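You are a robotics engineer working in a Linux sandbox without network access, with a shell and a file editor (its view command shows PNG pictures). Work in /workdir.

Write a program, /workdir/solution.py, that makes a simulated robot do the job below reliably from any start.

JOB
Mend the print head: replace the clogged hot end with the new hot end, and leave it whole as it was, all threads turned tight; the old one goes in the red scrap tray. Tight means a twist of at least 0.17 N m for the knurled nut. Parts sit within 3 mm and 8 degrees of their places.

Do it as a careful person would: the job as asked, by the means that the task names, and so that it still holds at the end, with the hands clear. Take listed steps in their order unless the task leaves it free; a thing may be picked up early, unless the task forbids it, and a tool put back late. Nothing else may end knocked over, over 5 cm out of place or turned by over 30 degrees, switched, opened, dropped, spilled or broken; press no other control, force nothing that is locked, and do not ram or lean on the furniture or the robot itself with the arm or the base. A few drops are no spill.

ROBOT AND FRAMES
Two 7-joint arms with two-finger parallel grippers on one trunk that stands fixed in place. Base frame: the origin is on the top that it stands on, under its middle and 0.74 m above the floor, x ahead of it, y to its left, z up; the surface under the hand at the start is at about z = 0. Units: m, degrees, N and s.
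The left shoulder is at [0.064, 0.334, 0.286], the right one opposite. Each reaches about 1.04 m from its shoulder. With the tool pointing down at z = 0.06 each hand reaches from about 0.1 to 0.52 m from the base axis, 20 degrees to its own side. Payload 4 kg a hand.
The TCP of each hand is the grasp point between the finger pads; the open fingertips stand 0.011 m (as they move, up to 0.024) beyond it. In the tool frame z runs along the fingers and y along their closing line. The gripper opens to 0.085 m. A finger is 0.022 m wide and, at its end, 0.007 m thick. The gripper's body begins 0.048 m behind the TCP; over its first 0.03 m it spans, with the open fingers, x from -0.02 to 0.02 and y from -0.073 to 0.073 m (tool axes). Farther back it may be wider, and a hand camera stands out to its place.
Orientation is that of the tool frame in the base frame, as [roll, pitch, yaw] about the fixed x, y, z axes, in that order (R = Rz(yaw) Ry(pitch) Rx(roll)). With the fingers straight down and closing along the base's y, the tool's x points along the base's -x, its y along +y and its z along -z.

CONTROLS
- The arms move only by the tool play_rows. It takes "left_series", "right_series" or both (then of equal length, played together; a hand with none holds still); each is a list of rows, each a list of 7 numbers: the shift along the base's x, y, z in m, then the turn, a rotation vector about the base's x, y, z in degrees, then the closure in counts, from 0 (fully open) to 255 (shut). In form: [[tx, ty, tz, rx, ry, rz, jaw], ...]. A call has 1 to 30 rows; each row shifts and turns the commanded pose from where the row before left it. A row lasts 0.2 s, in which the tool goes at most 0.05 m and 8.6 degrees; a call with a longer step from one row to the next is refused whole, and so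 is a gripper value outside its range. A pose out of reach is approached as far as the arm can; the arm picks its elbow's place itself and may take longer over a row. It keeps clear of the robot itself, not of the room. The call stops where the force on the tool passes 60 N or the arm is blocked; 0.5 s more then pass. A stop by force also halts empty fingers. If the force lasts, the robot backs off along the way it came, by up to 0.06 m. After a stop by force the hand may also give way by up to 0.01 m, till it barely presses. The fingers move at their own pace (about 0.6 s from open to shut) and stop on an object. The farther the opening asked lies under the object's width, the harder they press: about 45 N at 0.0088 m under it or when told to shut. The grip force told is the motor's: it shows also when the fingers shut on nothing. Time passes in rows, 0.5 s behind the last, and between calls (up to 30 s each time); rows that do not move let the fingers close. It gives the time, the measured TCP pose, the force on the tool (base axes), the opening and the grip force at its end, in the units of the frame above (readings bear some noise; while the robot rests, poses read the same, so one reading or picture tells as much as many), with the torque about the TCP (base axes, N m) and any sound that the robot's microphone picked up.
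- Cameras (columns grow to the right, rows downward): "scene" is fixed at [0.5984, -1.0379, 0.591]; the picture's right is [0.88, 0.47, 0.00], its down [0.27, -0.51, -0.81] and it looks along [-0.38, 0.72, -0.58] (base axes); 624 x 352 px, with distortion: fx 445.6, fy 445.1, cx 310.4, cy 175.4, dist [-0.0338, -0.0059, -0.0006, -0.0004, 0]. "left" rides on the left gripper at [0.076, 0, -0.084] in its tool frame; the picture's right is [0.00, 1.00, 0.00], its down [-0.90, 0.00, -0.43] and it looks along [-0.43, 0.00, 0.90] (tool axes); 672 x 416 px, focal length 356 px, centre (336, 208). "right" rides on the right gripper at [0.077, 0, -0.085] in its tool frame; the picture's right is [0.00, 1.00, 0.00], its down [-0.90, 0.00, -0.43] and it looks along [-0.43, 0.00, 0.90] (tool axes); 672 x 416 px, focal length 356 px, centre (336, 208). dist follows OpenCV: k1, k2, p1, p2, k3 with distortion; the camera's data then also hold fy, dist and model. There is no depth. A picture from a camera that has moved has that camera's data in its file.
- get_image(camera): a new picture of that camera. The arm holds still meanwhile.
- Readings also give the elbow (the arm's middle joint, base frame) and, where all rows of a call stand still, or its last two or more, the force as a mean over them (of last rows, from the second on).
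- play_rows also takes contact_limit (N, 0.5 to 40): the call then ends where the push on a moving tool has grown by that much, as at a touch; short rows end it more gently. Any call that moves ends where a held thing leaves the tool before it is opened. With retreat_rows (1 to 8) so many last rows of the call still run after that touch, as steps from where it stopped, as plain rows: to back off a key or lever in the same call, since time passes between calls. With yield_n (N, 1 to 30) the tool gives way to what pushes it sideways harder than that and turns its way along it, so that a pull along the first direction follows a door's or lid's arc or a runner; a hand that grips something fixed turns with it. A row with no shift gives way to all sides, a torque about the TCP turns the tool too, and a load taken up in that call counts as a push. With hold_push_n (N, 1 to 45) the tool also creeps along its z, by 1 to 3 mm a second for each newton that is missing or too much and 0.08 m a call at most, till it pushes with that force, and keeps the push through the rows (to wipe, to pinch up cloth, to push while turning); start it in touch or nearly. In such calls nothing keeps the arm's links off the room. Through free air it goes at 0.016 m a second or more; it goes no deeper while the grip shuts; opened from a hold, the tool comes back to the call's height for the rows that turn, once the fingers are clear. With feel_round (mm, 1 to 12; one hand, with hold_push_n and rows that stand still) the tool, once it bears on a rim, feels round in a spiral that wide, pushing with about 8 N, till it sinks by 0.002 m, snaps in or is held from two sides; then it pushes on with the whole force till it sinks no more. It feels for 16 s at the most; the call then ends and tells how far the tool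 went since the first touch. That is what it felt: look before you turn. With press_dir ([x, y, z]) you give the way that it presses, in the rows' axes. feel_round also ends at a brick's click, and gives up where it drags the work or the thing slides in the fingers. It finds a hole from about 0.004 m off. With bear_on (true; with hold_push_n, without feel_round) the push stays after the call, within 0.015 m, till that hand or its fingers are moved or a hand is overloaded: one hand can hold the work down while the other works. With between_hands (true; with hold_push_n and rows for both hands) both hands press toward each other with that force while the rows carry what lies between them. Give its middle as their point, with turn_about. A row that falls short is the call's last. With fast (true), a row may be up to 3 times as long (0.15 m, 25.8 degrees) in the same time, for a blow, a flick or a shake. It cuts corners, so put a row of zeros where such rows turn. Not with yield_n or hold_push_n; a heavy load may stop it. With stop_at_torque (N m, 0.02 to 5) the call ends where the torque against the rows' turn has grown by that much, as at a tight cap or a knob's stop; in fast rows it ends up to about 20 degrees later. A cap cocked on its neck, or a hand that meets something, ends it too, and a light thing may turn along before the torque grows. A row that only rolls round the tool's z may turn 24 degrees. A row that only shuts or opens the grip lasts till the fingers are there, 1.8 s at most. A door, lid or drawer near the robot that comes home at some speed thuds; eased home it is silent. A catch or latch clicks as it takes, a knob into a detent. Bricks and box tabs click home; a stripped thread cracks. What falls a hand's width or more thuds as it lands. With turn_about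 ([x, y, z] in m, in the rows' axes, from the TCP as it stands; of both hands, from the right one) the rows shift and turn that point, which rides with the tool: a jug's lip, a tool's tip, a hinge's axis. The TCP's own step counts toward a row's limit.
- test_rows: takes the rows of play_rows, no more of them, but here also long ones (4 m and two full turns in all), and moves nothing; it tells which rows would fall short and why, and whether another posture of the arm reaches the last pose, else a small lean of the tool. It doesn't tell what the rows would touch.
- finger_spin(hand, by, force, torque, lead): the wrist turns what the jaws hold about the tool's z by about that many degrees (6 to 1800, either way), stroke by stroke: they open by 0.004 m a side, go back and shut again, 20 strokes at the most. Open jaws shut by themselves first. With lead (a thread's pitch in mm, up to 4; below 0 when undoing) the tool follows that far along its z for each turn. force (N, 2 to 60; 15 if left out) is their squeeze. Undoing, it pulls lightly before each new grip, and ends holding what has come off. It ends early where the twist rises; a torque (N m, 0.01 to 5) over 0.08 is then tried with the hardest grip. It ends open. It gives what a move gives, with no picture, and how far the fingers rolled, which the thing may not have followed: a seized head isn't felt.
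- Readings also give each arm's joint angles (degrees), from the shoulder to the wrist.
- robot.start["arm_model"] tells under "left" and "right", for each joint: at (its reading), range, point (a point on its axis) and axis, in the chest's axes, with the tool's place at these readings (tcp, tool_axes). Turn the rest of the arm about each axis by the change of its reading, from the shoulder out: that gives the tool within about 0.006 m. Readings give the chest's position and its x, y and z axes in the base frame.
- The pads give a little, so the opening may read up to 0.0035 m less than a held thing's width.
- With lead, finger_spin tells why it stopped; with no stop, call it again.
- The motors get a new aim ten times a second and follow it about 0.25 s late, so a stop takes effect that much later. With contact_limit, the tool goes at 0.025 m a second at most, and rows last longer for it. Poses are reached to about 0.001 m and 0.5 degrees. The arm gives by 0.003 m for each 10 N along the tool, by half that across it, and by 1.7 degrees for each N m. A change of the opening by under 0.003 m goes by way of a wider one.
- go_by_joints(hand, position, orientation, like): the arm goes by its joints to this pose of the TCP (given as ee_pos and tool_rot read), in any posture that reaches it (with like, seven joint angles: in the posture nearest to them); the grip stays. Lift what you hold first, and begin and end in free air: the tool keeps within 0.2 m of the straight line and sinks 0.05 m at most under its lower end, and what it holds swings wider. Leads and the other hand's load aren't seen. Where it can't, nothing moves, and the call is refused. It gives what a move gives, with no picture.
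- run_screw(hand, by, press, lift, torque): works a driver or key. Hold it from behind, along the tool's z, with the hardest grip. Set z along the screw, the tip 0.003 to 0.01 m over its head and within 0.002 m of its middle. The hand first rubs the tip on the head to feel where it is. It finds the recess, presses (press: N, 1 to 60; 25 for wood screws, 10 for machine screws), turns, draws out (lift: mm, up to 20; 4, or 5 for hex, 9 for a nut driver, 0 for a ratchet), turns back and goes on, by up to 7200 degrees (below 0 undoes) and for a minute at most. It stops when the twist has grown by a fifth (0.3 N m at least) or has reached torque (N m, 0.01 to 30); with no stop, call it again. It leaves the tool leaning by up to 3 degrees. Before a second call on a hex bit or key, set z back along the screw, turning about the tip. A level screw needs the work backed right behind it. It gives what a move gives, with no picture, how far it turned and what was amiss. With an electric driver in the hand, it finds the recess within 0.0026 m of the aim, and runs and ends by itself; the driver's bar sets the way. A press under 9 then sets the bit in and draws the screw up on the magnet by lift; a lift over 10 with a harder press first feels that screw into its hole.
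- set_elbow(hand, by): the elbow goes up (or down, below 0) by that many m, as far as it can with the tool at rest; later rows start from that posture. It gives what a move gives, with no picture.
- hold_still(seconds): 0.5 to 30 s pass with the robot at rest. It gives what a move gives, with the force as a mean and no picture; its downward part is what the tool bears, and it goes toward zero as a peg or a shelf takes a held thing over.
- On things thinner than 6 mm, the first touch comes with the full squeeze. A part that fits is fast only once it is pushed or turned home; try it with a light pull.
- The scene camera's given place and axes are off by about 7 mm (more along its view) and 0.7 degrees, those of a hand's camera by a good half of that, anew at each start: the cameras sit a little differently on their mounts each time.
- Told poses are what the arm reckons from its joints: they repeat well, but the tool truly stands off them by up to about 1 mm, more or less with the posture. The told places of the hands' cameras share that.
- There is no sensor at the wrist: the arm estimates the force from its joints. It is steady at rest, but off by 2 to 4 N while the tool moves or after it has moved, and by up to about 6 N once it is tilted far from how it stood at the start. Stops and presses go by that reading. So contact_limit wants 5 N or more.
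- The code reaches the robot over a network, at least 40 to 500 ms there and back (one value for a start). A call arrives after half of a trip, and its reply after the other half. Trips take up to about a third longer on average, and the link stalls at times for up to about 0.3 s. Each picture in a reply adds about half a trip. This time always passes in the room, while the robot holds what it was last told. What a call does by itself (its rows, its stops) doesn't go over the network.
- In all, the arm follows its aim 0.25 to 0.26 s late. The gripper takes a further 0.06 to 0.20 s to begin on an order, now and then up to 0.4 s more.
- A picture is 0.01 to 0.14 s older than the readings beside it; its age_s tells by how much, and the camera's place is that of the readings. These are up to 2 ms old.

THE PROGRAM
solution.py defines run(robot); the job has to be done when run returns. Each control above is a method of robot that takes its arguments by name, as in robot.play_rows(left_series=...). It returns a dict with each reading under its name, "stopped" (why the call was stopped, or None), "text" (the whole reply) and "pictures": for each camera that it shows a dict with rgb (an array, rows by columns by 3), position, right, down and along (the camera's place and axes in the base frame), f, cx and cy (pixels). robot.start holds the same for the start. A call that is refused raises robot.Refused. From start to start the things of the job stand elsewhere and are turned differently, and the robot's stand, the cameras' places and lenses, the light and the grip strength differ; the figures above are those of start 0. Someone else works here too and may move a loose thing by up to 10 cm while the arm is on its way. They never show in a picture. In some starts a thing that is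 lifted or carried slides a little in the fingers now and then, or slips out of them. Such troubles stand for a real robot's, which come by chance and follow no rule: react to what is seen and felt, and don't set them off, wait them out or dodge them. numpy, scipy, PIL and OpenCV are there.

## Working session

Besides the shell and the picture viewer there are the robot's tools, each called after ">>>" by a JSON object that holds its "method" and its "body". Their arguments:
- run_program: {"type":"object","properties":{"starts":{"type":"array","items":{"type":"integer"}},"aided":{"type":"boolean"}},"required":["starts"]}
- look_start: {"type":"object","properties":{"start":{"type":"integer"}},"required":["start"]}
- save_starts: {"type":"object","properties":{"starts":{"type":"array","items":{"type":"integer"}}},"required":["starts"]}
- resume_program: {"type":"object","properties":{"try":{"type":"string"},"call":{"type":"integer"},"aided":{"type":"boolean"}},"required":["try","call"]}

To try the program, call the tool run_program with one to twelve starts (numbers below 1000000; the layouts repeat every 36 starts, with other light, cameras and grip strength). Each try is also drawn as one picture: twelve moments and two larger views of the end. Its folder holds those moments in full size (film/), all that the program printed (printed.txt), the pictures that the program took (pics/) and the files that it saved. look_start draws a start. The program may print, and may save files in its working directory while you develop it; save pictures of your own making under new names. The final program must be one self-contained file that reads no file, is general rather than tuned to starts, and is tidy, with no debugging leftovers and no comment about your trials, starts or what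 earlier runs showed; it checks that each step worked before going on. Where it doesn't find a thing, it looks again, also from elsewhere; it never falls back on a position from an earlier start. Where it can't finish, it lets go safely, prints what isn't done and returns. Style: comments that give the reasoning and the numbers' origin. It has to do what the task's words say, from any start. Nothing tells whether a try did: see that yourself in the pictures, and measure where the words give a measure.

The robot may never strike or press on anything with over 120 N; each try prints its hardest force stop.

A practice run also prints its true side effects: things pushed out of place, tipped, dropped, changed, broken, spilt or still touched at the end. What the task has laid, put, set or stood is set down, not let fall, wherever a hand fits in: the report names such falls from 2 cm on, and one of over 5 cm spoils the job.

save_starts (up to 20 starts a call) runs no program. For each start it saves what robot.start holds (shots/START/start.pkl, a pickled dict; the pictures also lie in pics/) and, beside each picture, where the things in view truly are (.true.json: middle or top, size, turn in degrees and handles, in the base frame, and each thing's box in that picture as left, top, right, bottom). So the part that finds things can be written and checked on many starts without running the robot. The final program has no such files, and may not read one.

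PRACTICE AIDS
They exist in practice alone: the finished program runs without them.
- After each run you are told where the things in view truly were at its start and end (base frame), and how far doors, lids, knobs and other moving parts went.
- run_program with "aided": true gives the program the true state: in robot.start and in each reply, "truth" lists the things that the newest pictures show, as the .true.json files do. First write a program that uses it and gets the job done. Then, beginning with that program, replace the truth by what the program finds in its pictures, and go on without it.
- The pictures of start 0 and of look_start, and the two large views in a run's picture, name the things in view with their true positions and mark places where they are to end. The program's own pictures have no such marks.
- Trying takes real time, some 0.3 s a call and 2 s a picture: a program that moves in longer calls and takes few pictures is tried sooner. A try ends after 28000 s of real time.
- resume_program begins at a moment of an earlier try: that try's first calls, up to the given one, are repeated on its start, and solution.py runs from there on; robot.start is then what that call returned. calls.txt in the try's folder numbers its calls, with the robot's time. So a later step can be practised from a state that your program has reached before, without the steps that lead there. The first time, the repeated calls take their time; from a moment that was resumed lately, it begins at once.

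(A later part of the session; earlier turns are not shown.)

```bash
cd /workdir && cat src/30_vision.py src/35_survey.py
```

```text
# ---------------------------------------------------------------------------
# Seeing: colours find a thing roughly, edges place it to a fraction of a pixel
# ---------------------------------------------------------------------------

def sample(image, uv):
    """Bilinear values at a two-dimensional array of pixel places."""
    return cv2.remap(image, uv.astype(np.float32), None, cv2.INTER_LINEAR, borderMode=cv2.BORDER_REPLICATE)


def grown(mask, pixels):
    return cv2.dilate(mask.astype(np.uint8), np.ones((2 * pixels + 1,) * 2, np.uint8)) > 0


def told_camera(picture):
    pose = shift(*picture['position'])
    pose[:3, :3] = Rotation.from_matrix(np.c_[picture['right'], picture['down'], picture['along']]).as_matrix()
    return pose


class View:
    """One picture with its camera, balanced so that the table is white."""

    def __init__(self, picture, arm=None):
        self.focal = np.array([picture['f'], picture.get('fy', picture['f'])])
        self.centre = np.array([picture['cx'], picture['cy']]) - 0.5
        rgb = np.ascontiguousarray(picture['rgb'])
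        if picture.get('dist') is not None:
            lens = np.array([[self.focal[0], 0, self.centre[0]], [0, self.focal[1], self.centre[1]], [0, 0, 1]])
            straight = cv2.initUndistortRectifyMap(lens, np.asarray(picture['dist'], float), None, lens,
                                                   rgb.shape[1::-1], cv2.CV_32FC2)[0]
            rgb = sample(rgb, straight)
        self.size = np.array(rgb.shape[1::-1])
        # Table, walls and floor are all pale and fill the brighter half of every picture.
        pixels = rgb[::4, ::4].reshape(-1, 3)
        white = np.median(pixels[pixels.min(axis=1) >= np.percentile(pixels.min(axis=1), 50)], axis=0)
        self.image = cv2.GaussianBlur((rgb / np.maximum(white, 1)).astype(np.float32), (0, 0), 0.7)
        self.colours = self._colours()
        self.dim = (self.colours == DARK) & (self.image.max(axis=2) > 0.33)    # a shadow, or a sheen on black
        # A hand's camera is placed by the tool's reading and the mount as last measured.
        self.arm, self.told = arm, told_camera(picture)
        self.fingers = np.zeros(self.colours.shape, bool)
        if arm:
            self.tool, self.opening = arm.pose, arm.opening
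            self.mask_fingers()

    def mask_fingers(self):
        self.fingers = grown(self.cover(finger_shape(self.opening), self.tool), 4)

    def _colours(self):
        hue, saturation, value = cv2.split(cv2.cvtColor(self.image, cv2.COLOR_RGB2HSV))
        colours = np.where(value < 0.55, DARK, PALE).astype(np.uint8)
        vivid = (saturation > 0.36) & (saturation * value > 0.07)
        for colour, low, high in ((RED, -25, 7), (BROWN, 7, 26), (YELLOW, 26, 80),
                                  (TEAL, 160, 205), (BLUE, 205, 250)):
            colours[vivid & ((hue - low) % 360 < high - low)] = colour
        return colours

    def brass(self):
        """The yellow that is a nut's, with a hue of 42 degrees, rather than the guard's, with 48."""
        yellow = self.colours == YELLOW
        # The grille's dark depths are brassy too, so the bright pixels round about decide.
        weighted = self.image * (yellow * self.image.max(axis=2) ** 2)[..., None]
        brass = yellow & (cv2.cvtColor(cv2.GaussianBlur(weighted, (0, 0), 2.5), cv2.COLOR_RGB2HSV)[..., 0] < 45)
        return grown(~grown(~brass, 3), 3)

    @property
    def camera(self):
        return self.tool @ self.arm.mount if self.arm else self.told

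    def project(self, points, camera=None):
        local = apply(inverse(self.camera if camera is None else camera), points)
        return local[..., :2] / np.maximum(local[..., 2:], 0.01) * self.focal + self.centre

    def on_level(self, uv, z):
        """Where the sight line through a pixel meets a level plane."""
        camera = self.camera
        ray = camera[:3, :3] @ np.r_[(uv - self.centre) / self.focal, 1]
        return camera[:3, 3] + ray * (z - camera[2, 3]) / min(ray[2], -0.05)

    def shows(self, uv, hidden):
        """Which pixel places are in the picture and not hidden."""
        inside = np.all((uv > 3) & (uv < self.size - 4), axis=-1)
        index = np.where(inside[..., None], uv + 0.5, 0).astype(int)
        return inside & ~hidden[index[..., 1], index[..., 0]]

    def paint(self, shape, pose):
        """The colours that a shape would show, far prisms first; 0 beside it."""
        canvas = np.zeros(self.colours.shape, np.uint8)
        camera = inverse(pose) @ self.camera
        uv = np.clip(self.project(shape.corners, camera) * 8, -1e5, 1e5).astype(np.int32)
        outlines = np.split(uv, shape.splits)
        for i in shape.far_to_near(camera[:3, 3]):
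            if shape.prisms[i].colour:
                cv2.fillConvexPoly(canvas, cv2.convexHull(outlines[i]), shape.prisms[i].colour, shift=3)
        return canvas

    def cover(self, shape, pose):
        return self.paint(shape, pose) > 0

    def overlap(self, shape, pose, hidden):
        """From 0 to 1, how well the colours on and round a shape agree with it."""
        canvas = self.paint(shape, pose)
        left, top, width, height = cv2.boundingRect(canvas)
        rim = max(2, min(width, height) // 7)
        window = np.s_[max(top - rim, 0):top + height + rim, max(left - rim, 0):left + width + rim]
        canvas, colours = canvas[window], self.colours[window]
        in_front = (canvas == colours) & (self.brass[window] if shape is NUT else True)
        counted = (~hidden[window] | in_front) & ~self.fingers[window]
        counted &= grown(canvas, rim) & (canvas != ANY)
        table = np.bincount(canvas[counted] * 9 + colours[counted], minlength=81).reshape(9, 9)
        # A pale table round a thing says nothing against the thing's own pale patches.
        table[0, PALE] = 0
        painted, agreed = table.sum(axis=1)[PALE:], np.diag(table)[PALE:]
        if painted.sum() < max(12, 0.4 * np.count_nonzero(canvas > ANY)):
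            return 0.0
        union = painted + table.sum(axis=0)[PALE:] - agreed
        return float(np.average(agreed / np.maximum(union, 1), weights=np.sqrt(painted)))

    def patches(self, colours, hidden, z):
        """Middle (on the level z) and area (m^2) of each patch of these colours."""
        mask = (np.isin(self.colours, colours) & ~hidden).astype(np.uint8)
        mask = cv2.morphologyEx(mask, cv2.MORPH_OPEN, np.ones((2, 2), np.uint8))
        gap = int(np.clip(0.005 * self.focal[0] / self.camera[2, 3], 1, 11)) | 1
        mask = cv2.morphologyEx(mask, cv2.MORPH_CLOSE, np.ones((gap, gap), np.uint8))
        _, _, stats, middles = cv2.connectedComponentsWithStats(mask)
        for pixels, uv in zip(stats[1:, cv2.CC_STAT_AREA], middles[1:]):
            if pixels >= 12:
                point = self.on_level(uv, z)
                yield point, pixels * (apply(inverse(self.camera), point)[2] / self.focal[0]) ** 2

    def edge_pixels(self, shape, pose, camera, hidden):
        """A shape's visible edge points, their pixel places and their normals there."""
        camera = inverse(pose) @ camera
        points, along = shape.visible_edges(camera[:3, 3])
        uv = self.project(points, camera)
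        tangents = unit(self.project(points + along * 1e-4, camera) - uv)
        shown = self.shows(uv, hidden)
        return points[shown], uv[shown], tangents[shown, ::-1] * [-1, 1]

    def nearest_edges(self, uv, normals, reach):
        """Offset along each normal to the nearest clear edge; NaN where there is none."""
        if not len(uv):
            return np.zeros(0)
        steps = np.arange(-reach - 1, reach + 1.01, 0.5)
        line = uv[:, None] + steps[:, None] * normals[:, None]
        beside = (normals[:, ::-1] * [-1.5, 1.5])[:, None]
        profile = sum(sample(self.image, line + k * beside) for k in (-1, 0, 1)) / 3
        slope = np.linalg.norm(profile[:, 2:] - profile[:, :-2], axis=2)
        before, peak, after, steps = slope[:, :-2], slope[:, 1:-1], slope[:, 2:], steps[2:-2]
        merit = np.where((peak >= before) & (peak > after) & (peak > 0.03),
                         np.sqrt(peak) * np.exp(-0.5 * (steps / (0.6 * reach)) ** 2), 0)
        best = np.arange(len(uv)), merit.argmax(axis=1)
        bend = np.minimum(before[best] - 2 * peak[best] + after[best], -1e-9)
        return np.where(merit[best] > 0, steps[best[1]] + 0.25 * (before[best] - after[best]) / bend, np.nan)

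    def support(self, shape, pose, hidden):
        """The share of a shape's visible edges that the picture has within a pixel."""
        _, uv, normals = self.edge_pixels(shape, pose, self.camera, hidden)
        offsets = np.nan_to_num(self.nearest_edges(uv, normals, 2), nan=9)
        return float(np.exp(-(offsets / 1.0) ** 2).sum() / max(len(uv), 20))


def fit_edges(arrange, spread, reaches=(5, 3.5, 2.5, 2, 2)):
    """The numbers for which modelled edges lie best on the pictures' edges.

    arrange(numbers) lists (view, shape, pose, camera, hidden); spread is how far from
    zero each number is expected. Gauss-Newton steps, with stray edges weighed down.
    """
    spread = np.asarray(spread, float)
    numbers = np.zeros(len(spread))
    for reach in reaches:
        varied = [arrange(numbers + step) for step in np.eye(len(spread)) * 0.01]
        slopes, offsets = [], []
        for i, (view, shape, pose, camera, hidden) in enumerate(arrange(numbers)):
            points, uv, normals = view.edge_pixels(shape, pose, camera, hidden)
            offset = view.nearest_edges(uv, normals, reach)
            found = ~np.isnan(offset)
            moved = [view.project(apply(v[i][2], points), v[i][3]) - uv for v in varied]
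            slopes.append(np.einsum('kni,ni->nk', moved, normals)[found] / 0.01)
            offsets.append(offset[found])
        slopes, offsets = np.vstack(slopes), np.concatenate(offsets)
        change = np.zeros(len(spread))
        for _ in range(4):
            # Neighbouring points share their errors, so each counts as a quarter.
            weights = 0.25 / (1 + ((offsets - slopes @ change) / (0.3 * reach)) ** 2)
            change = np.linalg.solve(slopes.T * weights @ slopes + np.diag(spread ** -2),
                                     slopes.T @ (weights * offsets) - numbers / spread ** 2)
        numbers = numbers + change
    return numbers


def moved_about(pivot, six, pose):
    """A pose after a small motion that is given in the axes of, and about, a pivot."""
    return pivot @ nudge(six) @ inverse(pivot) @ pose


def fit_pose(sights, shape, pose, spread, pivot=None):
    """A pose refined on the edges in (view, hidden) pairs."""
    pivot = shift(*pose[:3, 3]) if pivot is None else pivot
    six = fit_edges(lambda six: [(view, shape, moved_about(pivot, six, pose), view.camera, hidden)
                                 for view, hidden in sights], spread)
    return moved_about(pivot, six, pose)


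def both_ways(steps):
    """Small motions by each of six steps alone, forth and back; steps of 0 are left out."""
    return [sign * step for step in np.diag(np.asarray(steps, float)) if step.any() for sign in (1, -1)]


def climb(merit, pose, steps, pivot=None, halvings=3):
    """Pattern search from a pose for a better merit."""
    pivot = shift(*pose[:3, 3]) if pivot is None else pivot
    moves = both_ways(steps)
    six, best = np.zeros(6), merit(pose)
    for scale in 0.5 ** np.arange(halvings + 1):
        for _ in range(8):
            before = best
            for move in moves:
                value = merit(moved_about(pivot, six + scale * move, pose))
                if value > best:
                    six, best = six + scale * move, value
            if best == before:
                break
    return best, moved_about(pivot, six, pose)


def lying(shape, attitude, middle, floor=0.0):
    """The pose of a shape that lies on a floor in this attitude, its middle over a point."""
    corners = apply(attitude, shape.corners)
    centre = apply(attitude, (shape.low + shape.high) / 2)
    return shift(middle[0] - centre[0], middle[1] - centre[1], floor - corners[:, 2].min()) @ attitude


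def find_by_colour(view, hidden, shape, colours, attitudes):
    """(overlap, pose) for each patch of about the shape's size that is mostly in view, the best first."""
    size = np.sort(shape.high - shape.low)
    found = []
    for point, area in view.patches(colours, hidden, size[0] / 2):
        if 0.25 * size[0] * size[1] < area < 3 * size[1] * size[2]:
            found.append(best_attitude(view, hidden, shape, [lying(shape, attitude, point) for attitude in attitudes]))
    return best_first((overlap, pose) for overlap, pose in found
                      if view.shows(view.project(apply(pose, shape.corners)), view.fingers).mean() > 0.6)


def best_attitude(view, hidden, shape, poses):
    """(overlap, pose): the likeliest of the poses are shifted and turned to their best."""
    def merit(pose):
        return view.overlap(shape, pose, hidden)
    return best_first(climb(merit, pose, [4, 4, 0, 0, 0, 6]) for pose in sorted(poses, key=merit)[-4:])[0]


def rough_mount(views):
    """A hand camera's mount, to about a millimetre, from where the pads show.

    The mounts differ by some 4 mm across the view and over a centimetre along it, so
    all such shifts are tried for the one that lays the pads' edges on strong slopes.
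    """
    first = views[0]
    mount = inverse(first.tool) @ first.told
    nothing = np.zeros_like(first.fingers)
    points, _, normals = first.edge_pixels(finger_shape(first.opening), np.eye(4), mount, nothing)
    across, along = np.arange(-11, 11.1, 0.75), np.arange(-24, 24.1, 1.5)
    shifts = np.array(list(itertools.product(across, across, along))) * MM
    slopes = [np.dstack(np.gradient(cv2.GaussianBlur(view.image.mean(axis=2), (0, 0), 1.2))[::-1])
              for view in views]
    merits = []
    for some in np.array_split(shifts, 10):
        uv = first.project(apply(inverse(mount), points) - some[:, None], np.eye(4))
        merits.append(sum(np.sqrt(np.abs((sample(slope, uv) * normals).sum(axis=2))).mean(axis=1)
                          for slope in slopes))
    return mount @ shift(*shifts[np.concatenate(merits).argmax()])


def calibrate(arm, views, head=None):
    """Measures the camera's mount on the pads and, if given, on the head, whose pose it returns."""
    mount = arm.mount

    def arrange(numbers):
        sights = []
        for view in views:
            camera = view.tool @ mount @ nudge(numbers[:6])
            sights.append((view, pads[view], view.tool, camera, np.zeros_like(view.fingers)))
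            if head is not None:
                sights.append((view, HEAD, head @ nudge(numbers[6:]), camera, view.fingers))
        return sights

    pads = {view: finger_shape(view.opening) for view in views}
    numbers = fit_edges(arrange, [3, 3, 3, 0.3, 0.3, 0.3, 5, 5, 1, 0.01, 0.01, 3])
    arm.mount = mount @ nudge(numbers[:6])
    for view in views:
        view.mask_fingers()
    return None if head is None else head @ nudge(numbers[6:])


def find_heads(views):
    """Poses of what may be the head, the best first: it has a yellow top and is in the robot's reach."""
    found = []
    for view in views:
        for point, area in view.patches([YELLOW], view.fingers, NUT_Z * MM):
            if 0.0006 < area < 0.008 and point[0] > 0.1 and np.hypot(*point[:2]) < 0.7:
                poses = [shift(*point[:2]) @ turn(z=yaw) for yaw in range(0, 180, 10)]
                found.append(best_attitude(view, view.fingers, HEAD, poses))
    return [pose for overlap, pose in best_first(found) if overlap > 0.5]


def nozzle_brightness(views, head):
    """How bright it is where the old hot end's black nozzle would stick out of the head."""
    points = np.array(list(itertools.product((-3, 0, 3), range(-42, -31, 2), [47]))) * MM
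    return np.median(np.concatenate([
        sample(view.image.mean(axis=2), view.project(apply(head, points))[None])[0]
        [~HEAD.hides(apply(inverse(head), view.camera[:3, 3]), points)] for view in views]))


# How dark the leaflet's print is, in tenths, in cells of 15 mm.
LEAFLET_PRINT = np.float32([['.123456789'.index(cell) for cell in row] for row in '''
    1233321233331.........111111 121111.121111221...112112222
    12.....12..13541..1444112353 .1.....1....111.....11111222
    .1..............12.....12111 124451....451...5661..155521
    ...13421.3641..15661..267511 .....123435421323541..145311
    .......223443232444214455521 .........1124511122432345331
    12...1121..1341...1112223331 12...2431..155.......111111.
    ............................ ...............1252.........
    ..1662...1.23.25673..2134211 ..2661..14.11...235424356442
    ..1442...3441....112111221.1 124553.114552...11111111...1
    24555314455531111111211111.1 2222222223332222333333332222'''.split()])


def print_likeness(view, poses, cell):
    """For each pose of the leaflet, its print's correlation with the view, times the share seen."""
    x, y = np.meshgrid(np.arange(-210, 210, cell) + cell / 2, np.arange(300, 0, -cell) - cell / 2)
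    printed = cv2.resize(LEAFLET_PRINT, x.shape[::-1], interpolation=cv2.INTER_AREA).ravel()
    points = apply(poses @ SHEET_LEAN, np.c_[x.ravel(), y.ravel(), np.zeros(x.size)] * MM)
    distance = np.linalg.norm(points.mean(axis=(0, 1)) - view.camera[:3, 3])
    blurred = cv2.GaussianBlur(view.image.min(axis=2), (0, 0), 0.3 * cell * MM * view.focal[0] / distance)
    uv = view.project(points)
    shown = view.shows(uv, view.fingers)
    seen, printed = (unit(shown * (dark - np.sum(dark * shown, 1, keepdims=True) / (shown.sum(1)[:, None] + 1e-6)))
                     for dark in (-sample(blurred, uv), printed))
    return (seen * printed).sum(axis=1) * shown.mean(axis=1)


def find_leaflet(views, near):
    """(likeness, pose) of the leaflet within 0.4 m of a point: a coarse search, then fine ones."""
    def best_round(pose, offsets, yaws, cell):
        poses = pose @ np.array([shift(x, y) for x in offsets for y in offsets])
        for yaw in yaws:
            likeness = sum(print_likeness(view, poses @ turn(z=yaw), cell) for view in views)
            yield likeness.max(), poses[likeness.argmax()] @ turn(z=yaw)

    coarse = best_first(best_round(shift(*near[:2]), np.linspace(-0.4, 0.4, 41), range(0, 360, 10), 30))
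    return best_first(entry for _, pose in coarse[:4]
                      for entry in best_round(pose, np.linspace(-0.02, 0.02, 9), range(-8, 9, 2), 15))[0]


class BareTable:
    """Where the views show bare table round the head.

    The table is pale and smooth. The floor beyond its edge is pale too, but speckled.
    The robot is as white as the table, so sight lines through its posts do not count.
    """
    CELL, RADIUS = 0.003, 0.36

    def __init__(self, views, head, posts):
        steps = np.arange(-self.RADIUS, self.RADIUS + self.CELL, self.CELL)
        x, y = np.meshgrid(steps, steps)
        self.grid = np.dstack([x, y, 0 * x]) + head[:3, 3] * [1, 1, 0]
        bare, seen = np.zeros((2, *x.shape))
        for view in views:
            fine, coarse = (cv2.GaussianBlur(view.image.mean(axis=2), (0, 0), sigma) for sigma in (0.8, 2.5))
            rough = cv2.blur(np.abs(fine - coarse), (9, 9))
            plain = (view.colours == PALE) & (rough < max(0.012, 3 * np.percentile(rough, 25)))
            uv = view.project(self.grid)
            shown = view.shows(uv, view.fingers)
            for on_the_way in np.linspace(self.grid, view.camera[:3, 3], 20, endpoint=False):
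                shown &= np.min(list(distances(posts, on_the_way)), axis=0) > 0
            bare += shown * sample(plain.astype(np.float32), uv)
            seen += shown
        self.margins = ndimage.distance_transform_edt((bare > 0.3 * seen) & (np.hypot(x, y) < self.RADIUS)) * self.CELL

    def margin(self, points):
        """How far bare table extends round each point."""
        cells = ((points - self.grid[0, 0]) / self.CELL).round().astype(int).clip(0, len(self.grid) - 1)
        return self.margins[cells[..., 1], cells[..., 0]]

    def places(self):
        return self.grid[::6, ::6][self.margins[::6, ::6] > 0.012]
```

```bash
cd /workdir && cat src/40_arm.py src/45_room.py
```

```text
# ---------------------------------------------------------------------------
# An arm with its hand and camera
# ---------------------------------------------------------------------------

UPPER_ARM, FOREARM, WRIST_TO_TCP = 0.4208, 0.3143, 0.3095    # from robot.start['arm_model']
WIDE_OPEN = 0.085
TOUCH = 6      # N; the force reading is off by up to 4 N on the move
HIGH = 0.34    # the leaflet, the tallest thing on the table, ends at 0.265


def downward(heading, lean=0.0):
    """Fingers down with the camera toward a heading, then leant about the closing line."""
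    return turn(z=heading) @ turn(x=180) @ turn(y=lean)


def line(start, end, count):
    """Even steps from one pose to another, both included."""
    rotation = turn_between(start, end)
    return [shift(*(start + share * (end - start))[:3, 3]) @ turn(*share * rotation) @ shift(*-start[:3, 3]) @ start
            for share in np.linspace(0, 1, count + 1)]


def paced(curve, stops, step):
    """A path through the stops, in rows of at most this step and 8 of the 8.6 degrees allowed."""
    path = []
    for start, end in zip(stops, stops[1:]):
        fine = curve(start, end, 12)
        rows = max(max(np.linalg.norm((b - a)[:3, 3]) / step, angle_between(a, b) / 8)
                   for a, b in zip(fine, fine[1:]))
        path[-1:] = curve(start, end, int(12 * rows) + 1)
    return path


class Arm:
    def __init__(self, robot, name):
        self.robot, self.name = robot, name
        model = robot.start['arm_model'][name]
        self.shoulder = np.r_[model['point'][0][:2], model['point'][1][2]] + robot.start['chest position']
        self.sense = -np.dot(model['axis'][6], model['tool_axes'][2])    # the arms are mirror images
        self.jaw = 0.0
        self.part = None                   # what it holds
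        self.gripped = self.hold = None    # that part's pose in the tool's frame, at first and now
        self.refused = []                  # poses to which no way was found
        self.read(robot.start)
        self.mount = inverse(self.pose) @ told_camera(robot.start['pictures'][name])
        self.rest_azimuth, self.resting = self.posture(self.pose)[0], False

    def read(self, reply):
        self.pose = shift(*reply[f'{self.name}_ee_pos'])
        self.pose[:3, :3] = Rotation.from_euler('xyz', reply[f'{self.name}_tool_rot'], degrees=True).as_matrix()
        self.opening = reply[f'{self.name}_grip_width']
        self.wound = self.sense * reply[f'{self.name}_joint angles'][6]
        self.elbow = reply[f'{self.name}_elbow'] - self.shoulder
        self.stopped = reply['stopped'] or ''
        if self.part and ('left the tool' in self.stopped or self.opening < 4 * MM):
            part, self.part = self.part, None
            part.pose = self.pose @ self.hold
            self.set_jaw(part.opening)
            raise part.lost(f'slipped out of the {self.name} hand')

    def rows(self, path):
        """The argument of play_rows or test_rows for a path that begins where the hand is."""
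        return {f'{self.name}_series': [np.r_[(b - a)[:3, 3], turn_between(a, b), self.jaw].tolist()
                                        for a, b in zip(path, path[1:])]}

    def play(self, path, **limits):
        """Follows a path and tells whether one of the given limits ended it."""
        self.resting = False
        for first in range(0, len(path) - 1, 30):
            self.read(self.robot.play_rows(**self.rows(path[first:first + 31]), **limits))
            if self.stopped and not limits:
                raise OutOfReach(f'the {self.name} arm was stopped: {self.stopped}')
            if self.stopped:
                return True
        return False

    def follow(self, path):
        """Plays a path through free air. An elbow that has strayed would meet the wall or the
        trunk in the end, so it is put back at the first pose where raising it does that."""
        stray, usual = self.stray_swivel(), self.usual_swivel(np.array(path))
        for i in np.flatnonzero((usual * np.sign(stray) > -3) & (abs(stray) > 8))[:1]:
            self.play(path[:i + 1])
            self.raise_elbow(self.joints(path[i][None], usual[i])[1][0, 2] - self.elbow[2])
            path = path[i:]
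        self.play(path)

    def raise_elbow(self, by):
        self.read(self.robot.set_elbow(hand=self.name, by=max(by, 0.01)))

    def can_follow(self, path, *onward):
        picks = np.unique(np.linspace(0, len(path) - 1, 31 - len(onward)).round().astype(int))
        return 'fall short' not in self.robot.test_rows(**self.rows([*np.array(path)[picks], *onward]))['text']

    def move(self, goal, step=0.02, **limits):
        return self.play(paced(line, [self.pose, goal], step), **limits)

    def wait(self):
        """Right after a move the reading may still be 0.8 mm from where the hand comes to rest."""
        self.read(self.robot.hold_still(seconds=0.5))

    def settle(self, goal):
        """Takes out what is left of a move's error; the joints stick below about 0.3 mm."""
        for _ in range(3):
            self.wait()
            if apart(self.pose, goal) < 0.25 * MM and np.linalg.norm(turn_between(self.pose, goal)) < 0.3:
                return
            self.move(goal)
        self.wait()

    def home_in(self, goal):
        """Comes down to a pose and tells whether it touched something on the way.

        Joint friction drags a sinking hand up to 1 mm aside. Each stage takes that out
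        while going on downward, so that the friction stays as it is.
        """
        for above in (4 * MM, 2 * MM, 0):
            if self.move(raised(goal, above), 3 * MM, contact_limit=TOUCH + 2):
                return True
        return False

    def spin(self, **options):
        """Turns what is between the fingers and tells whether it resisted with the twist asked for."""
        self.read(self.robot.finger_spin(hand=self.name, **options))
        return 'rose to the torque' in self.stopped

    def set_jaw(self, opening):
        """Sets the opening for the rows that follow."""
        self.jaw = float(np.clip(255 * (1 - opening / WIDE_OPEN), 0, 255))

    def open_to(self, opening):
        self.set_jaw(opening)
        self.play([self.pose] * 3)

    def picture(self):
        self.wait()
        return View(self.robot.get_image(camera=self.name)['pictures'][self.name], self)

    def balls(self):
        """The hand with what it holds, or with the fingers both as they are and as they will be."""
        other = self.part.balls(self.hold) if self.part else hand_balls(WIDE_OPEN * (1 - self.jaw / 255))
        return np.vstack([hand_balls(self.opening), other])

    def posture(self, tool):
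        """A pose as the arm has it: the wrist's azimuth and radius round the shoulder, the
        TCP's height, the hand's lean (two numbers) and its twist, which joint 7 takes up."""
        wrist = (tool @ shift(z=-WRIST_TO_TCP))[:3, 3] - self.shoulder
        local = turn(z=-bearing(wrist)) @ tool @ turn(x=180)
        lean = unit(np.cross(UP, local[:3, 2])) * tilt(local)
        twist = bearing((turn(*-lean) @ local)[:, 0])
        return np.r_[bearing(wrist), np.hypot(*wrist[:2]), tool[2, 3], lean[:2], twist]

    def present_posture(self):
        """Spinning a nut can leave the twist beyond half a turn; joint 7 tells on which side."""
        posture = self.posture(self.pose)
        return np.r_[posture[:5], self.wound + wrap(posture[5] - self.wound)]

    def pose_of(self, azimuth, radius, z, lean_x=0.0, lean_y=0.0, twist=0.0):
        wrist = shift(*self.shoulder) @ turn(z=azimuth) @ shift(x=radius)
        return at_height(wrist @ turn(lean_x, lean_y) @ downward(twist) @ shift(z=WRIST_TO_TCP), z)

    def rest_pose(self, azimuth):
        return self.pose_of(azimuth, 0.37, HIGH)

    def nearest_first(self, twists):
        return sorted(twists, reverse=bool(self.wound > 0))

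    def swing(self, start, end, count):
        """A path between two postures: it stays in reach and never winds the wrist past its end."""
        return [self.pose_of(*posture) for posture in np.linspace(start, end, count + 1)]

    def joints(self, tools, swivel=0.0):
        """Wrist and elbow, from the shoulder, for a stack of poses and the elbow's swivel from upright."""
        wrist = tools[:, :3, 3] - WRIST_TO_TCP * tools[:, :3, 2] - self.shoulder
        span, along = np.linalg.norm(wrist, axis=1, keepdims=True), unit(wrist)
        ahead = ((UPPER_ARM ** 2 - FOREARM ** 2) / span + span) / 2
        upright, swivel = unit(UP - along * along[:, 2:]), np.radians(swivel)[..., None]
        out = np.cos(swivel) * upright + np.sin(swivel) * np.cross(upright, along)
        return wrist, ahead * along + np.sqrt(np.maximum(UPPER_ARM ** 2 - ahead ** 2, 0)) * out

    def usual_swivel(self, tools):
        """The arm swivels its elbow by about half of the hand's sideways lean and against a fifth of its twist."""
        outward = unit(self.joints(tools)[0] * [1, 1, 0])
        lean = np.degrees(np.arcsin(np.cross(tools[:, :3, 2], outward)[:, 2]))
        return 0.55 * lean - 0.2 * bearing(np.einsum('ni,nij->jn', outward, tools[:, :3, :3]))

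    def stray_swivel(self):
        """How far the elbow is swivelled beyond that; it adds up with each loop that the hand makes."""
        along = unit(self.joints(self.pose[None])[0][0])
        side = unit(np.cross(UP, along))
        return bearing([self.elbow @ np.cross(along, side), self.elbow @ side]) - self.usual_swivel(self.pose[None])[0]

    def elbows(self, tools):
        """For a stack of poses, the two outermost places that the elbow may take."""
        return self.shoulder + self.joints(tools, self.usual_swivel(tools) + [[-12], [12]])[1]

    def strain(self, tools):
        """For a stack of poses, how near the arm is to a limit: 0 at ease, 1 at the limit."""
        wrist, elbow = self.joints(tools)
        forearm, outward = (np.einsum('ni,nij->jn', unit(v), tools[:, :3, :3])
                            for v in (wrist - elbow, wrist * [1, 1, 0]))
        span, bend = np.linalg.norm(wrist, axis=1), np.degrees(np.arccos(forearm[2]))
        # The joints end at spans of 0.245 and 0.735 m, a bend of 117 and a twist of 175 degrees.
        # With hardly any bend the wrist is singular and has to spin to follow the hand.
        measures = ((span, 0.33, 0.27), (span, 0.66, 0.72), (bend, 95, 113), (bend, 25, 8),
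                    (abs(bearing(forearm)), 100, 155), (abs(bearing(outward)), 100, 155),
                    (abs(bearing(wrist.T)), 85, 105))
        return np.max([(value - easy) / (limit - easy) for value, easy, limit in measures], axis=0).clip(0)


# ---------------------------------------------------------------------------
# Parts, the ways to hold them, and what the hands must keep clear of
# ---------------------------------------------------------------------------

LEANS = range(-50, 51, 10)    # a grip leant by 40 and set down leant by 50 rights a fallen part
UPRIGHT, UPSIDE_DOWN = np.eye(4), turn(y=180)
ON_EDGE = [turn(x=90), turn(x=-90), turn(y=90), turn(y=-90)]
ON_RIM = turn(x=36)    # a nut on its rim and its collar, which is 4.8 mm high and 6.6 mm narrower
TIPPING = [turn(y=45), turn(y=-45)]    # a hot end, 22 by 16 mm, falls flat from any tilt under 54 degrees
PAD = np.array([[x, 0, -back] for x in range(-10, 11, 2) for back in range(0, 37, 2) if abs(x) - back < 9]) * MM


def nearest_level(pose):
    """The attitude flat on a face or a side that is nearest to how a thing lies."""
    return min([UPRIGHT, UPSIDE_DOWN] + ON_EDGE, key=lambda attitude: tilt(pose @ attitude.T))


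class Part:
    """A loose part. closings are the directions, in its frame, along which the pads may
    close on it, and depth is how many mm they reach down its sides."""

    def __init__(self, name, shape, colours, closings, depth):
        self.name, self.shape, self.colours = name, shape, colours
        self.closings, self.depth = np.vstack([closings, np.negative(closings)]), depth * MM
        self.width, self.height = 2 * shape.high[0], shape.high[2]
        self.opening = self.width + 0.010
        self.middle = UP * self.height / 2
        self.points = np.array(list(itertools.product(*np.linspace(shape.low, shape.high, 4).T)))
        self.sides = ON_EDGE[:2] if shape is NUT else ON_EDGE
        self.attitudes = [UPRIGHT, UPSIDE_DOWN] + self.sides + [ON_RIM] * (shape is NUT)
        self.slides = np.array([0, 1, -1, 1.6, -1.6]) * (0.005 if shape is NUT else 0.01)    # of a grip, off the middle
        self.is_hot_end = shape in (NEW_HOT_END, OLD_HOT_END)
        self.pose = self.last_seen = self.seat = None    # no pose while it is held or lost

    def lost(self, why):
        """Forgets where it is, so that it will be searched for, and gives the trouble to raise."""
        self.pose, self.last_seen = None, self.pose
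        return Trouble(f'the {self.name} {why}')

    def block(self, pose):
        return inverse(pose), self.shape.low, self.shape.high, 0

    def balls(self, pose):
        return np.c_[apply(pose, self.points), np.zeros(len(self.points))]

    def on_stud(self):
        return self.shape is NUT and self.pose is not None and apart(self.pose, self.seat) < 2 * MM \
            and tilt(self.pose) < 8 and (self.pose - self.seat)[2, 3] < 7 * MM

    def seated(self):
        """Well within the 3 mm and 8 degrees that the job allows; a nut may stop at any turn."""
        return (self.pose is not None and np.linalg.norm((self.pose - self.seat)[:3, 3]) < 2 * MM
                and (tilt(self.pose) if self.shape is NUT else angle_between(self.pose, self.seat)) < 5)

    def flipped(self, pose):
        return pose @ shift(z=self.height) @ UPSIDE_DOWN

    def plainest(self, pose):
        """Of the poses with the same outline: a nut's with x level, and for the others
        the more upright one that is least turned from how they were last seen."""
        if self.shape is NUT:
            return pose @ turn(z=bearing(pose[2, :2]) + 90)
        if self.shape is not CLAMP:
            pose = min((pose, self.flipped(pose)), key=tilt)
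        period = 360 if self.is_hot_end else 180 if self.shape is CLAMP else 90
        return min((pose @ turn(z=yaw) for yaw in range(0, 360, period)),
                   key=lambda twin: angle_between(twin, self.last_seen))

    def held_square(self, hold):
        """Whether it sits straight enough in the fingers to be fitted; a nut is spun about their axis."""
        off_axis, lean = (2 * MM, 4) if self.shape is NUT else (6 * MM, 8)
        return (abs(apply(hold, self.middle)[0]) < off_axis and tilt(hold) > 180 - lean
                and abs(hold[2, 3] - tip_reach(self.width) - self.height + self.depth) < 2.5 * MM)

    def grips(self, pose, leans=LEANS, slide=0.0):
        """The tool's poses, in the part's frame, that take it from above as it lies, slide off its middle."""
        level = nearest_level(pose)
        middle, top = apply(level, self.middle), apply(level, self.shape.corners)[:, 2].max()
        # Beside a tilted part the table rises, so the fingers go less deep.
        depth = self.depth * (1 if tilt(pose @ level.T) < 15 else 0.7)
        grips = []
        for across, lean in itertools.product(apply(level, self.closings), leans):
            if abs(across[2]) < 0.01:
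                tool = downward(bearing(across) + 90, lean)
                pad = apply(tool, PAD + UP * tip_reach(self.width))
                rise = top - depth - pad[:, 2].min()
                # The patch of the pad that meets the part is centred on it.
                touch = pad[pad[:, 2] + rise < top].mean(axis=0) + slide * np.cross(UP, across)
                grips.append(level.T @ shift(*(middle - touch)[:2], rise) @ tool)
        return np.array(grips).reshape(-1, 4, 4)

    def turning_grips(self, pose):
        """The grips that are leant far enough to give it a quarter turn."""
        return np.vstack([self.grips(pose, (-50, -40, 40, 50), slide) for slide in self.slides[:3]])


def hand_balls(opening):
    """Rows of (x, y, z, radius) that fill the hand, in the tool's frame."""
    tip, gap = tip_reach(opening) / MM, opening / 2 / MM
    finger = np.array([*itertools.product((-7.5, 0, 7.5), [gap + 3.5], tip - np.array([4, 13, 23, 33]), [3.5]),
                       *itertools.product((-3, 3), [gap + 9], tip - np.array([16, 26, 36]), [5.5]),
                       *itertools.product((-5, 5), (gap + 10, gap + 23), [tip - 51], [10]),
                       *itertools.product((-7, 7), (22, 40, 56), [-72], [14])])
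    body = [(0, 0, -68, 20), (0, 0, -115, 44), (-35, 0, -105, 28)] + [(0, 0, -z, 50) for z in (160, 210, 260, 310)]
    cameras = [(79, 0, -103, 24), (65, -25, -165, 28), (65, 25, -165, 28)]
    return np.vstack([finger, finger * [1, -1, 1, 1], body, cameras]) * MM


def block(pose, half_x, half_y, top, margin=0.0):
    """An obstacle in mm that reaches down into the table, with a margin all round."""
    high = np.array([half_x, half_y, top]) * MM
    return inverse(pose), np.r_[-high[:2], -1], high, margin * MM


TABLE = block(np.eye(4), 2000, 2000, 0)


def distances(blocks, points):
    """From each block to each of the points."""
    columns = np.ascontiguousarray(points.reshape(-1, 3).T)
    for into, low, high, margin in blocks:
        local = into[:3, :3] @ columns + (into[:3, 3] - (low + high) / 2)[:, None]
        beyond = np.maximum(np.abs(local) - (high - low)[:, None] / 2, 0)
        yield np.sqrt(np.einsum('in,in->n', beyond, beyond)).reshape(points.shape[:-1]) - margin


def clearances(blocks, tools, balls):
    """For each block and each of a stack of the tool's poses, the gap that the balls leave."""
    batches = np.array_split(tools, len(tools) * len(balls) // 40000 + 1)    # to keep the arrays small
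    return np.hstack([[(gaps - balls[:, 3]).min(axis=1) for gaps in distances(blocks, apply(batch, balls[:, :3]))]
                      for batch in batches])


class Room:
    """What is known of the things on the table."""

    def __init__(self, arms):
        self.arms = arms
        x, y, z = np.eye(3)
        all_round = np.c_[circle(1, corners=12), np.zeros(12)][:6]
        self.nuts = [Part(f'{which} nut', NUT, [YELLOW], all_round, 11.5) for which in ('first', 'second')]
        self.guard = Part('fan guard', GUARD, [YELLOW], [x, y], 7)
        self.fan = Part('fan', FAN, [DARK], [x, y], 12)
        self.clamp = Part('clamp', CLAMP, [TEAL], [x, y], 18)
        # A hot end lies between two guides of 4 mm, which the fingertips must stay above.
        self.old = Part('clogged hot end', OLD_HOT_END, [BROWN], [x, z], 9)
        self.new = Part('new hot end', NEW_HOT_END, [RED, BLUE], [x, z], 9)
        self.parts = self.nuts + [self.guard, self.fan, self.clamp, self.old, self.new]
        self.head = self.leaflet = self.tray = self.bare = None
        self.wall = np.array([0, 0, 0, 1])   # a plane; this one is clear of everything
        self.uneven = []                     # poses where something unseen was felt
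        self.kept_free = np.zeros((0, 4))    # balls where the hands will be with the hot ends

    def posts(self, arm=None):
        """The robot as obstacles for an arm: the trunk, the arms' columns and the other arm at
        rest, all as wide as the robot itself keeps clear of them."""
        posts = [block(shift(*xy), 0, 0, 1000, 60) for xy in [(0, 0)] + [a.shoulder[:2] for a in self.arms]]
        return posts + [block(shift(*other.shoulder) @ turn(z=other.rest_azimuth) @ shift(x=0.23), 230, 0, 1000, 60)
                        for other in self.arms if arm and other is not arm]

    def set_head(self, head):
        """Places the whole head, with its parts in their seats."""
        self.head = head
        seats = [(*stud, NUT_Z) for stud in STUDS] + [(0, 0, z) for z in (GUARD_Z, FAN_Z, CLAMP_Z, HOT_END_Z)]
        for part, seat in zip(self.parts, seats):
            part.pose = part.seat = head @ shift(*np.multiply(seat, MM))
        self.new.seat = self.old.seat

    def set_leaflet(self, leaflet):
        """The leaflet stands at the back of the table. A wall runs along there, 0.44 m behind the rail."""
        self.leaflet = leaflet
        forward = -self.head[:3, 1] * np.sign((inverse(self.head) @ leaflet)[1, 3])
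        self.wall = np.r_[forward, 0.44 - forward @ self.head[:3, 3]]

    def margin_in_tray(self, poses):
        """How far the old hot end in these poses stays from the walls; inside, the tray is 92 by 122 mm."""
        corners = apply(inverse(self.tray) @ poses, OLD_HOT_END.corners)
        return ([0.046, 0.061] - np.abs(corners[..., :2])).min(axis=(-1, -2))

    def others(self, part):
        return [other for other in self.parts if other is not part and other.pose is not None]

    def blocks(self, without=None):
        """The things on the table as obstacles."""
        blocks = [part.block(part.pose) for part in self.others(without)]
        if self.head is not None:
            # The carriage plate reaches out 50 mm under the nozzle and 40 mm the other way.
            blocks += [block(at_height(self.new.seat, 0) @ shift(y=-5 * MM), 42, 45, 30),
                       block(self.head, 130, 10, 23, 1), block(self.head, 38, 26, CLAMP_Z)]
            blocks += [block(self.head @ shift(x=x * MM), 13, 33, 8) for x in (-116, 116)]    # the rail's feet
            blocks += [block(self.head @ shift(x * MM, y * MM), 2, 2, STUD_TIP_Z) for x, y in STUDS]
        if self.leaflet is not None:
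            # There is no margin at its foot, where only fingertips come, and these feel their way.
            sheet = self.leaflet @ SHEET_LEAN
            blocks += [block(sheet @ shift(y=0.149), 210, 149, -4), block(sheet @ shift(y=0.179), 210, 119, 0, 12)]
        if self.tray is not None:
            blocks.append(block(self.tray, 50, 65, 4))
            blocks += [block(self.tray @ shift(x=x * MM), 2, 65, 22, 2) for x in (-48, 48)]
            blocks += [block(self.tray @ shift(y=y * MM), 50, 2, 22, 2) for y in (-63, 63)]
        return blocks

    def solid(self, points, without):
        """Which of the points are inside the table or a thing on it."""
        solids = [(*solid, 0) for *solid, _ in self.blocks(without) + [TABLE]]
        return np.min(list(distances(solids, points)), axis=0) <= 1e-9

    def floor_under(self, point, without):
        plumb_line = np.linspace(point, point * [1, 1, 0], 200)
        return max(plumb_line[self.solid(plumb_line, without).argmax(), 2], 0)

    def has_space(self, part, pose):
        """Whether a part could really be there: over its seat, or not inside the table or another thing."""
        from_seat = apply(pose, part.middle) - apply(part.seat, part.middle)
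        if np.hypot(*from_seat[:2]) < part.width / 5 and from_seat[2] > -3 * MM:
            return True
        core = apply(pose, part.middle + 0.7 * (part.points - part.middle))
        return self.solid(core, part).mean() < 0.2

    def wall_gaps(self, arm, tools):
        """For a stack of poses, how far the hand and the elbow, which is 0.12 m thick, stay from the wall."""
        balls, planes = hand_balls(WIDE_OPEN)[-10:], self.wall @ tools
        hand = planes[:, :3] @ balls[:, :3].T + planes[:, 3:] - balls[:, 3]
        elbow = arm.elbows(tools) @ self.wall[:3] + self.wall[3] - 0.06
        return np.minimum(hand.min(axis=1), elbow.min(axis=0))

    def effort(self, arm, tools, opening, without=None):
        """How awkward each of an array of poses is for an arm; infinite where it is impossible."""
        stack = tools.reshape(-1, 4, 4)
        effort = np.full(len(stack), np.inf)
        some = np.flatnonzero(stack[:, 2, 2] < -0.5)    # hands come from above, leant by 60 degrees at most
        strain = np.where(self.wall_gaps(arm, stack[some]) > 0, arm.strain(stack[some]), 1)
        for refused in arm.refused:
            strain[(apart(stack[some], refused) < 0.02) & (angle_between(stack[some], refused) < 12)] = 1
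        some, strain = some[strain < 1], strain[strain < 1]
        gaps = clearances(self.blocks(without) + self.posts(arm) + [TABLE], stack[some], hand_balls(opening))
        crowding = np.where(gaps > 1 * MM, (1 - gaps / 0.02).clip(0) ** 2, np.inf).sum(axis=0)
        effort[some] = 2 * strain ** 2 + np.arccos(np.minimum(-stack[some, 2, 2], 1)) + crowding
        return effort.reshape(tools.shape[:-2])

    def spots(self, part, attitudes):
        """Poses for a part on bare table, and what it costs that other things are near."""
        turns = np.array([lying(part.shape, turn(z=yaw) @ attitude, (0, 0))
                          for yaw in range(0, 360, 30) for attitude in attitudes])
        poses = np.array([shift(*place) @ turns for place in self.bare.places()]).reshape(-1, 4, 4)
        margins = self.bare.margin(apply(poses, part.points)).min(axis=1)
        poses, margins = poses[margins > 0.004], margins[margins > 0.004]
        gaps = clearances(self.blocks(part) + self.posts(), poses, part.balls(UPRIGHT)).min(axis=0)
        costs = np.where(gaps > 0.008, (1 - np.minimum(gaps, margins + 0.008) / 0.03).clip(0), np.inf)
        costs += sum(20 * (apart(poses, pose) < 0.05) for pose in self.uneven)
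        if not part.is_hot_end and len(self.kept_free):
            costs += 20 * (clearances([part.block(UPRIGHT)], inverse(poses), self.kept_free)[0] < 0.01)
        return poses[np.isfinite(costs)], costs[np.isfinite(costs)]

    def things(self, without=None):
        """(shape, pose) of what may hide a part or be mistaken for it."""
        things = [(part.shape, part.pose) for part in self.others(without)]
        things += [(CARRIAGE, self.head), (STUD_SHAPE, self.head), (TRAY, self.tray)]
        if self.leaflet is not None:
            things.append((SHEET, self.leaflet @ SHEET_LEAN))
        return [(shape, pose) for shape, pose in things if pose is not None and shape is not without]

    def out_of_sight(self, eye, points, without=None):
        return np.any([shape.hides(apply(inverse(pose), eye), apply(inverse(pose), points))
                       for shape, pose in self.things(without)], axis=0)

    def hidden(self, view, without=None):
        """The pixels that the fingers, shadows or other known things may account for."""
        hidden = view.fingers | view.dim
        for shape, pose in self.things(without):
            colours = range(9) if shape is SHEET else [prism.colour for prism in shape.prisms if prism.colour]
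            its = grown(view.cover(shape, pose), 4) & np.isin(view.colours, [*colours, DARK])
            hidden |= its & ~view.brass if shape is GUARD and without in self.nuts else its
        return hidden
```

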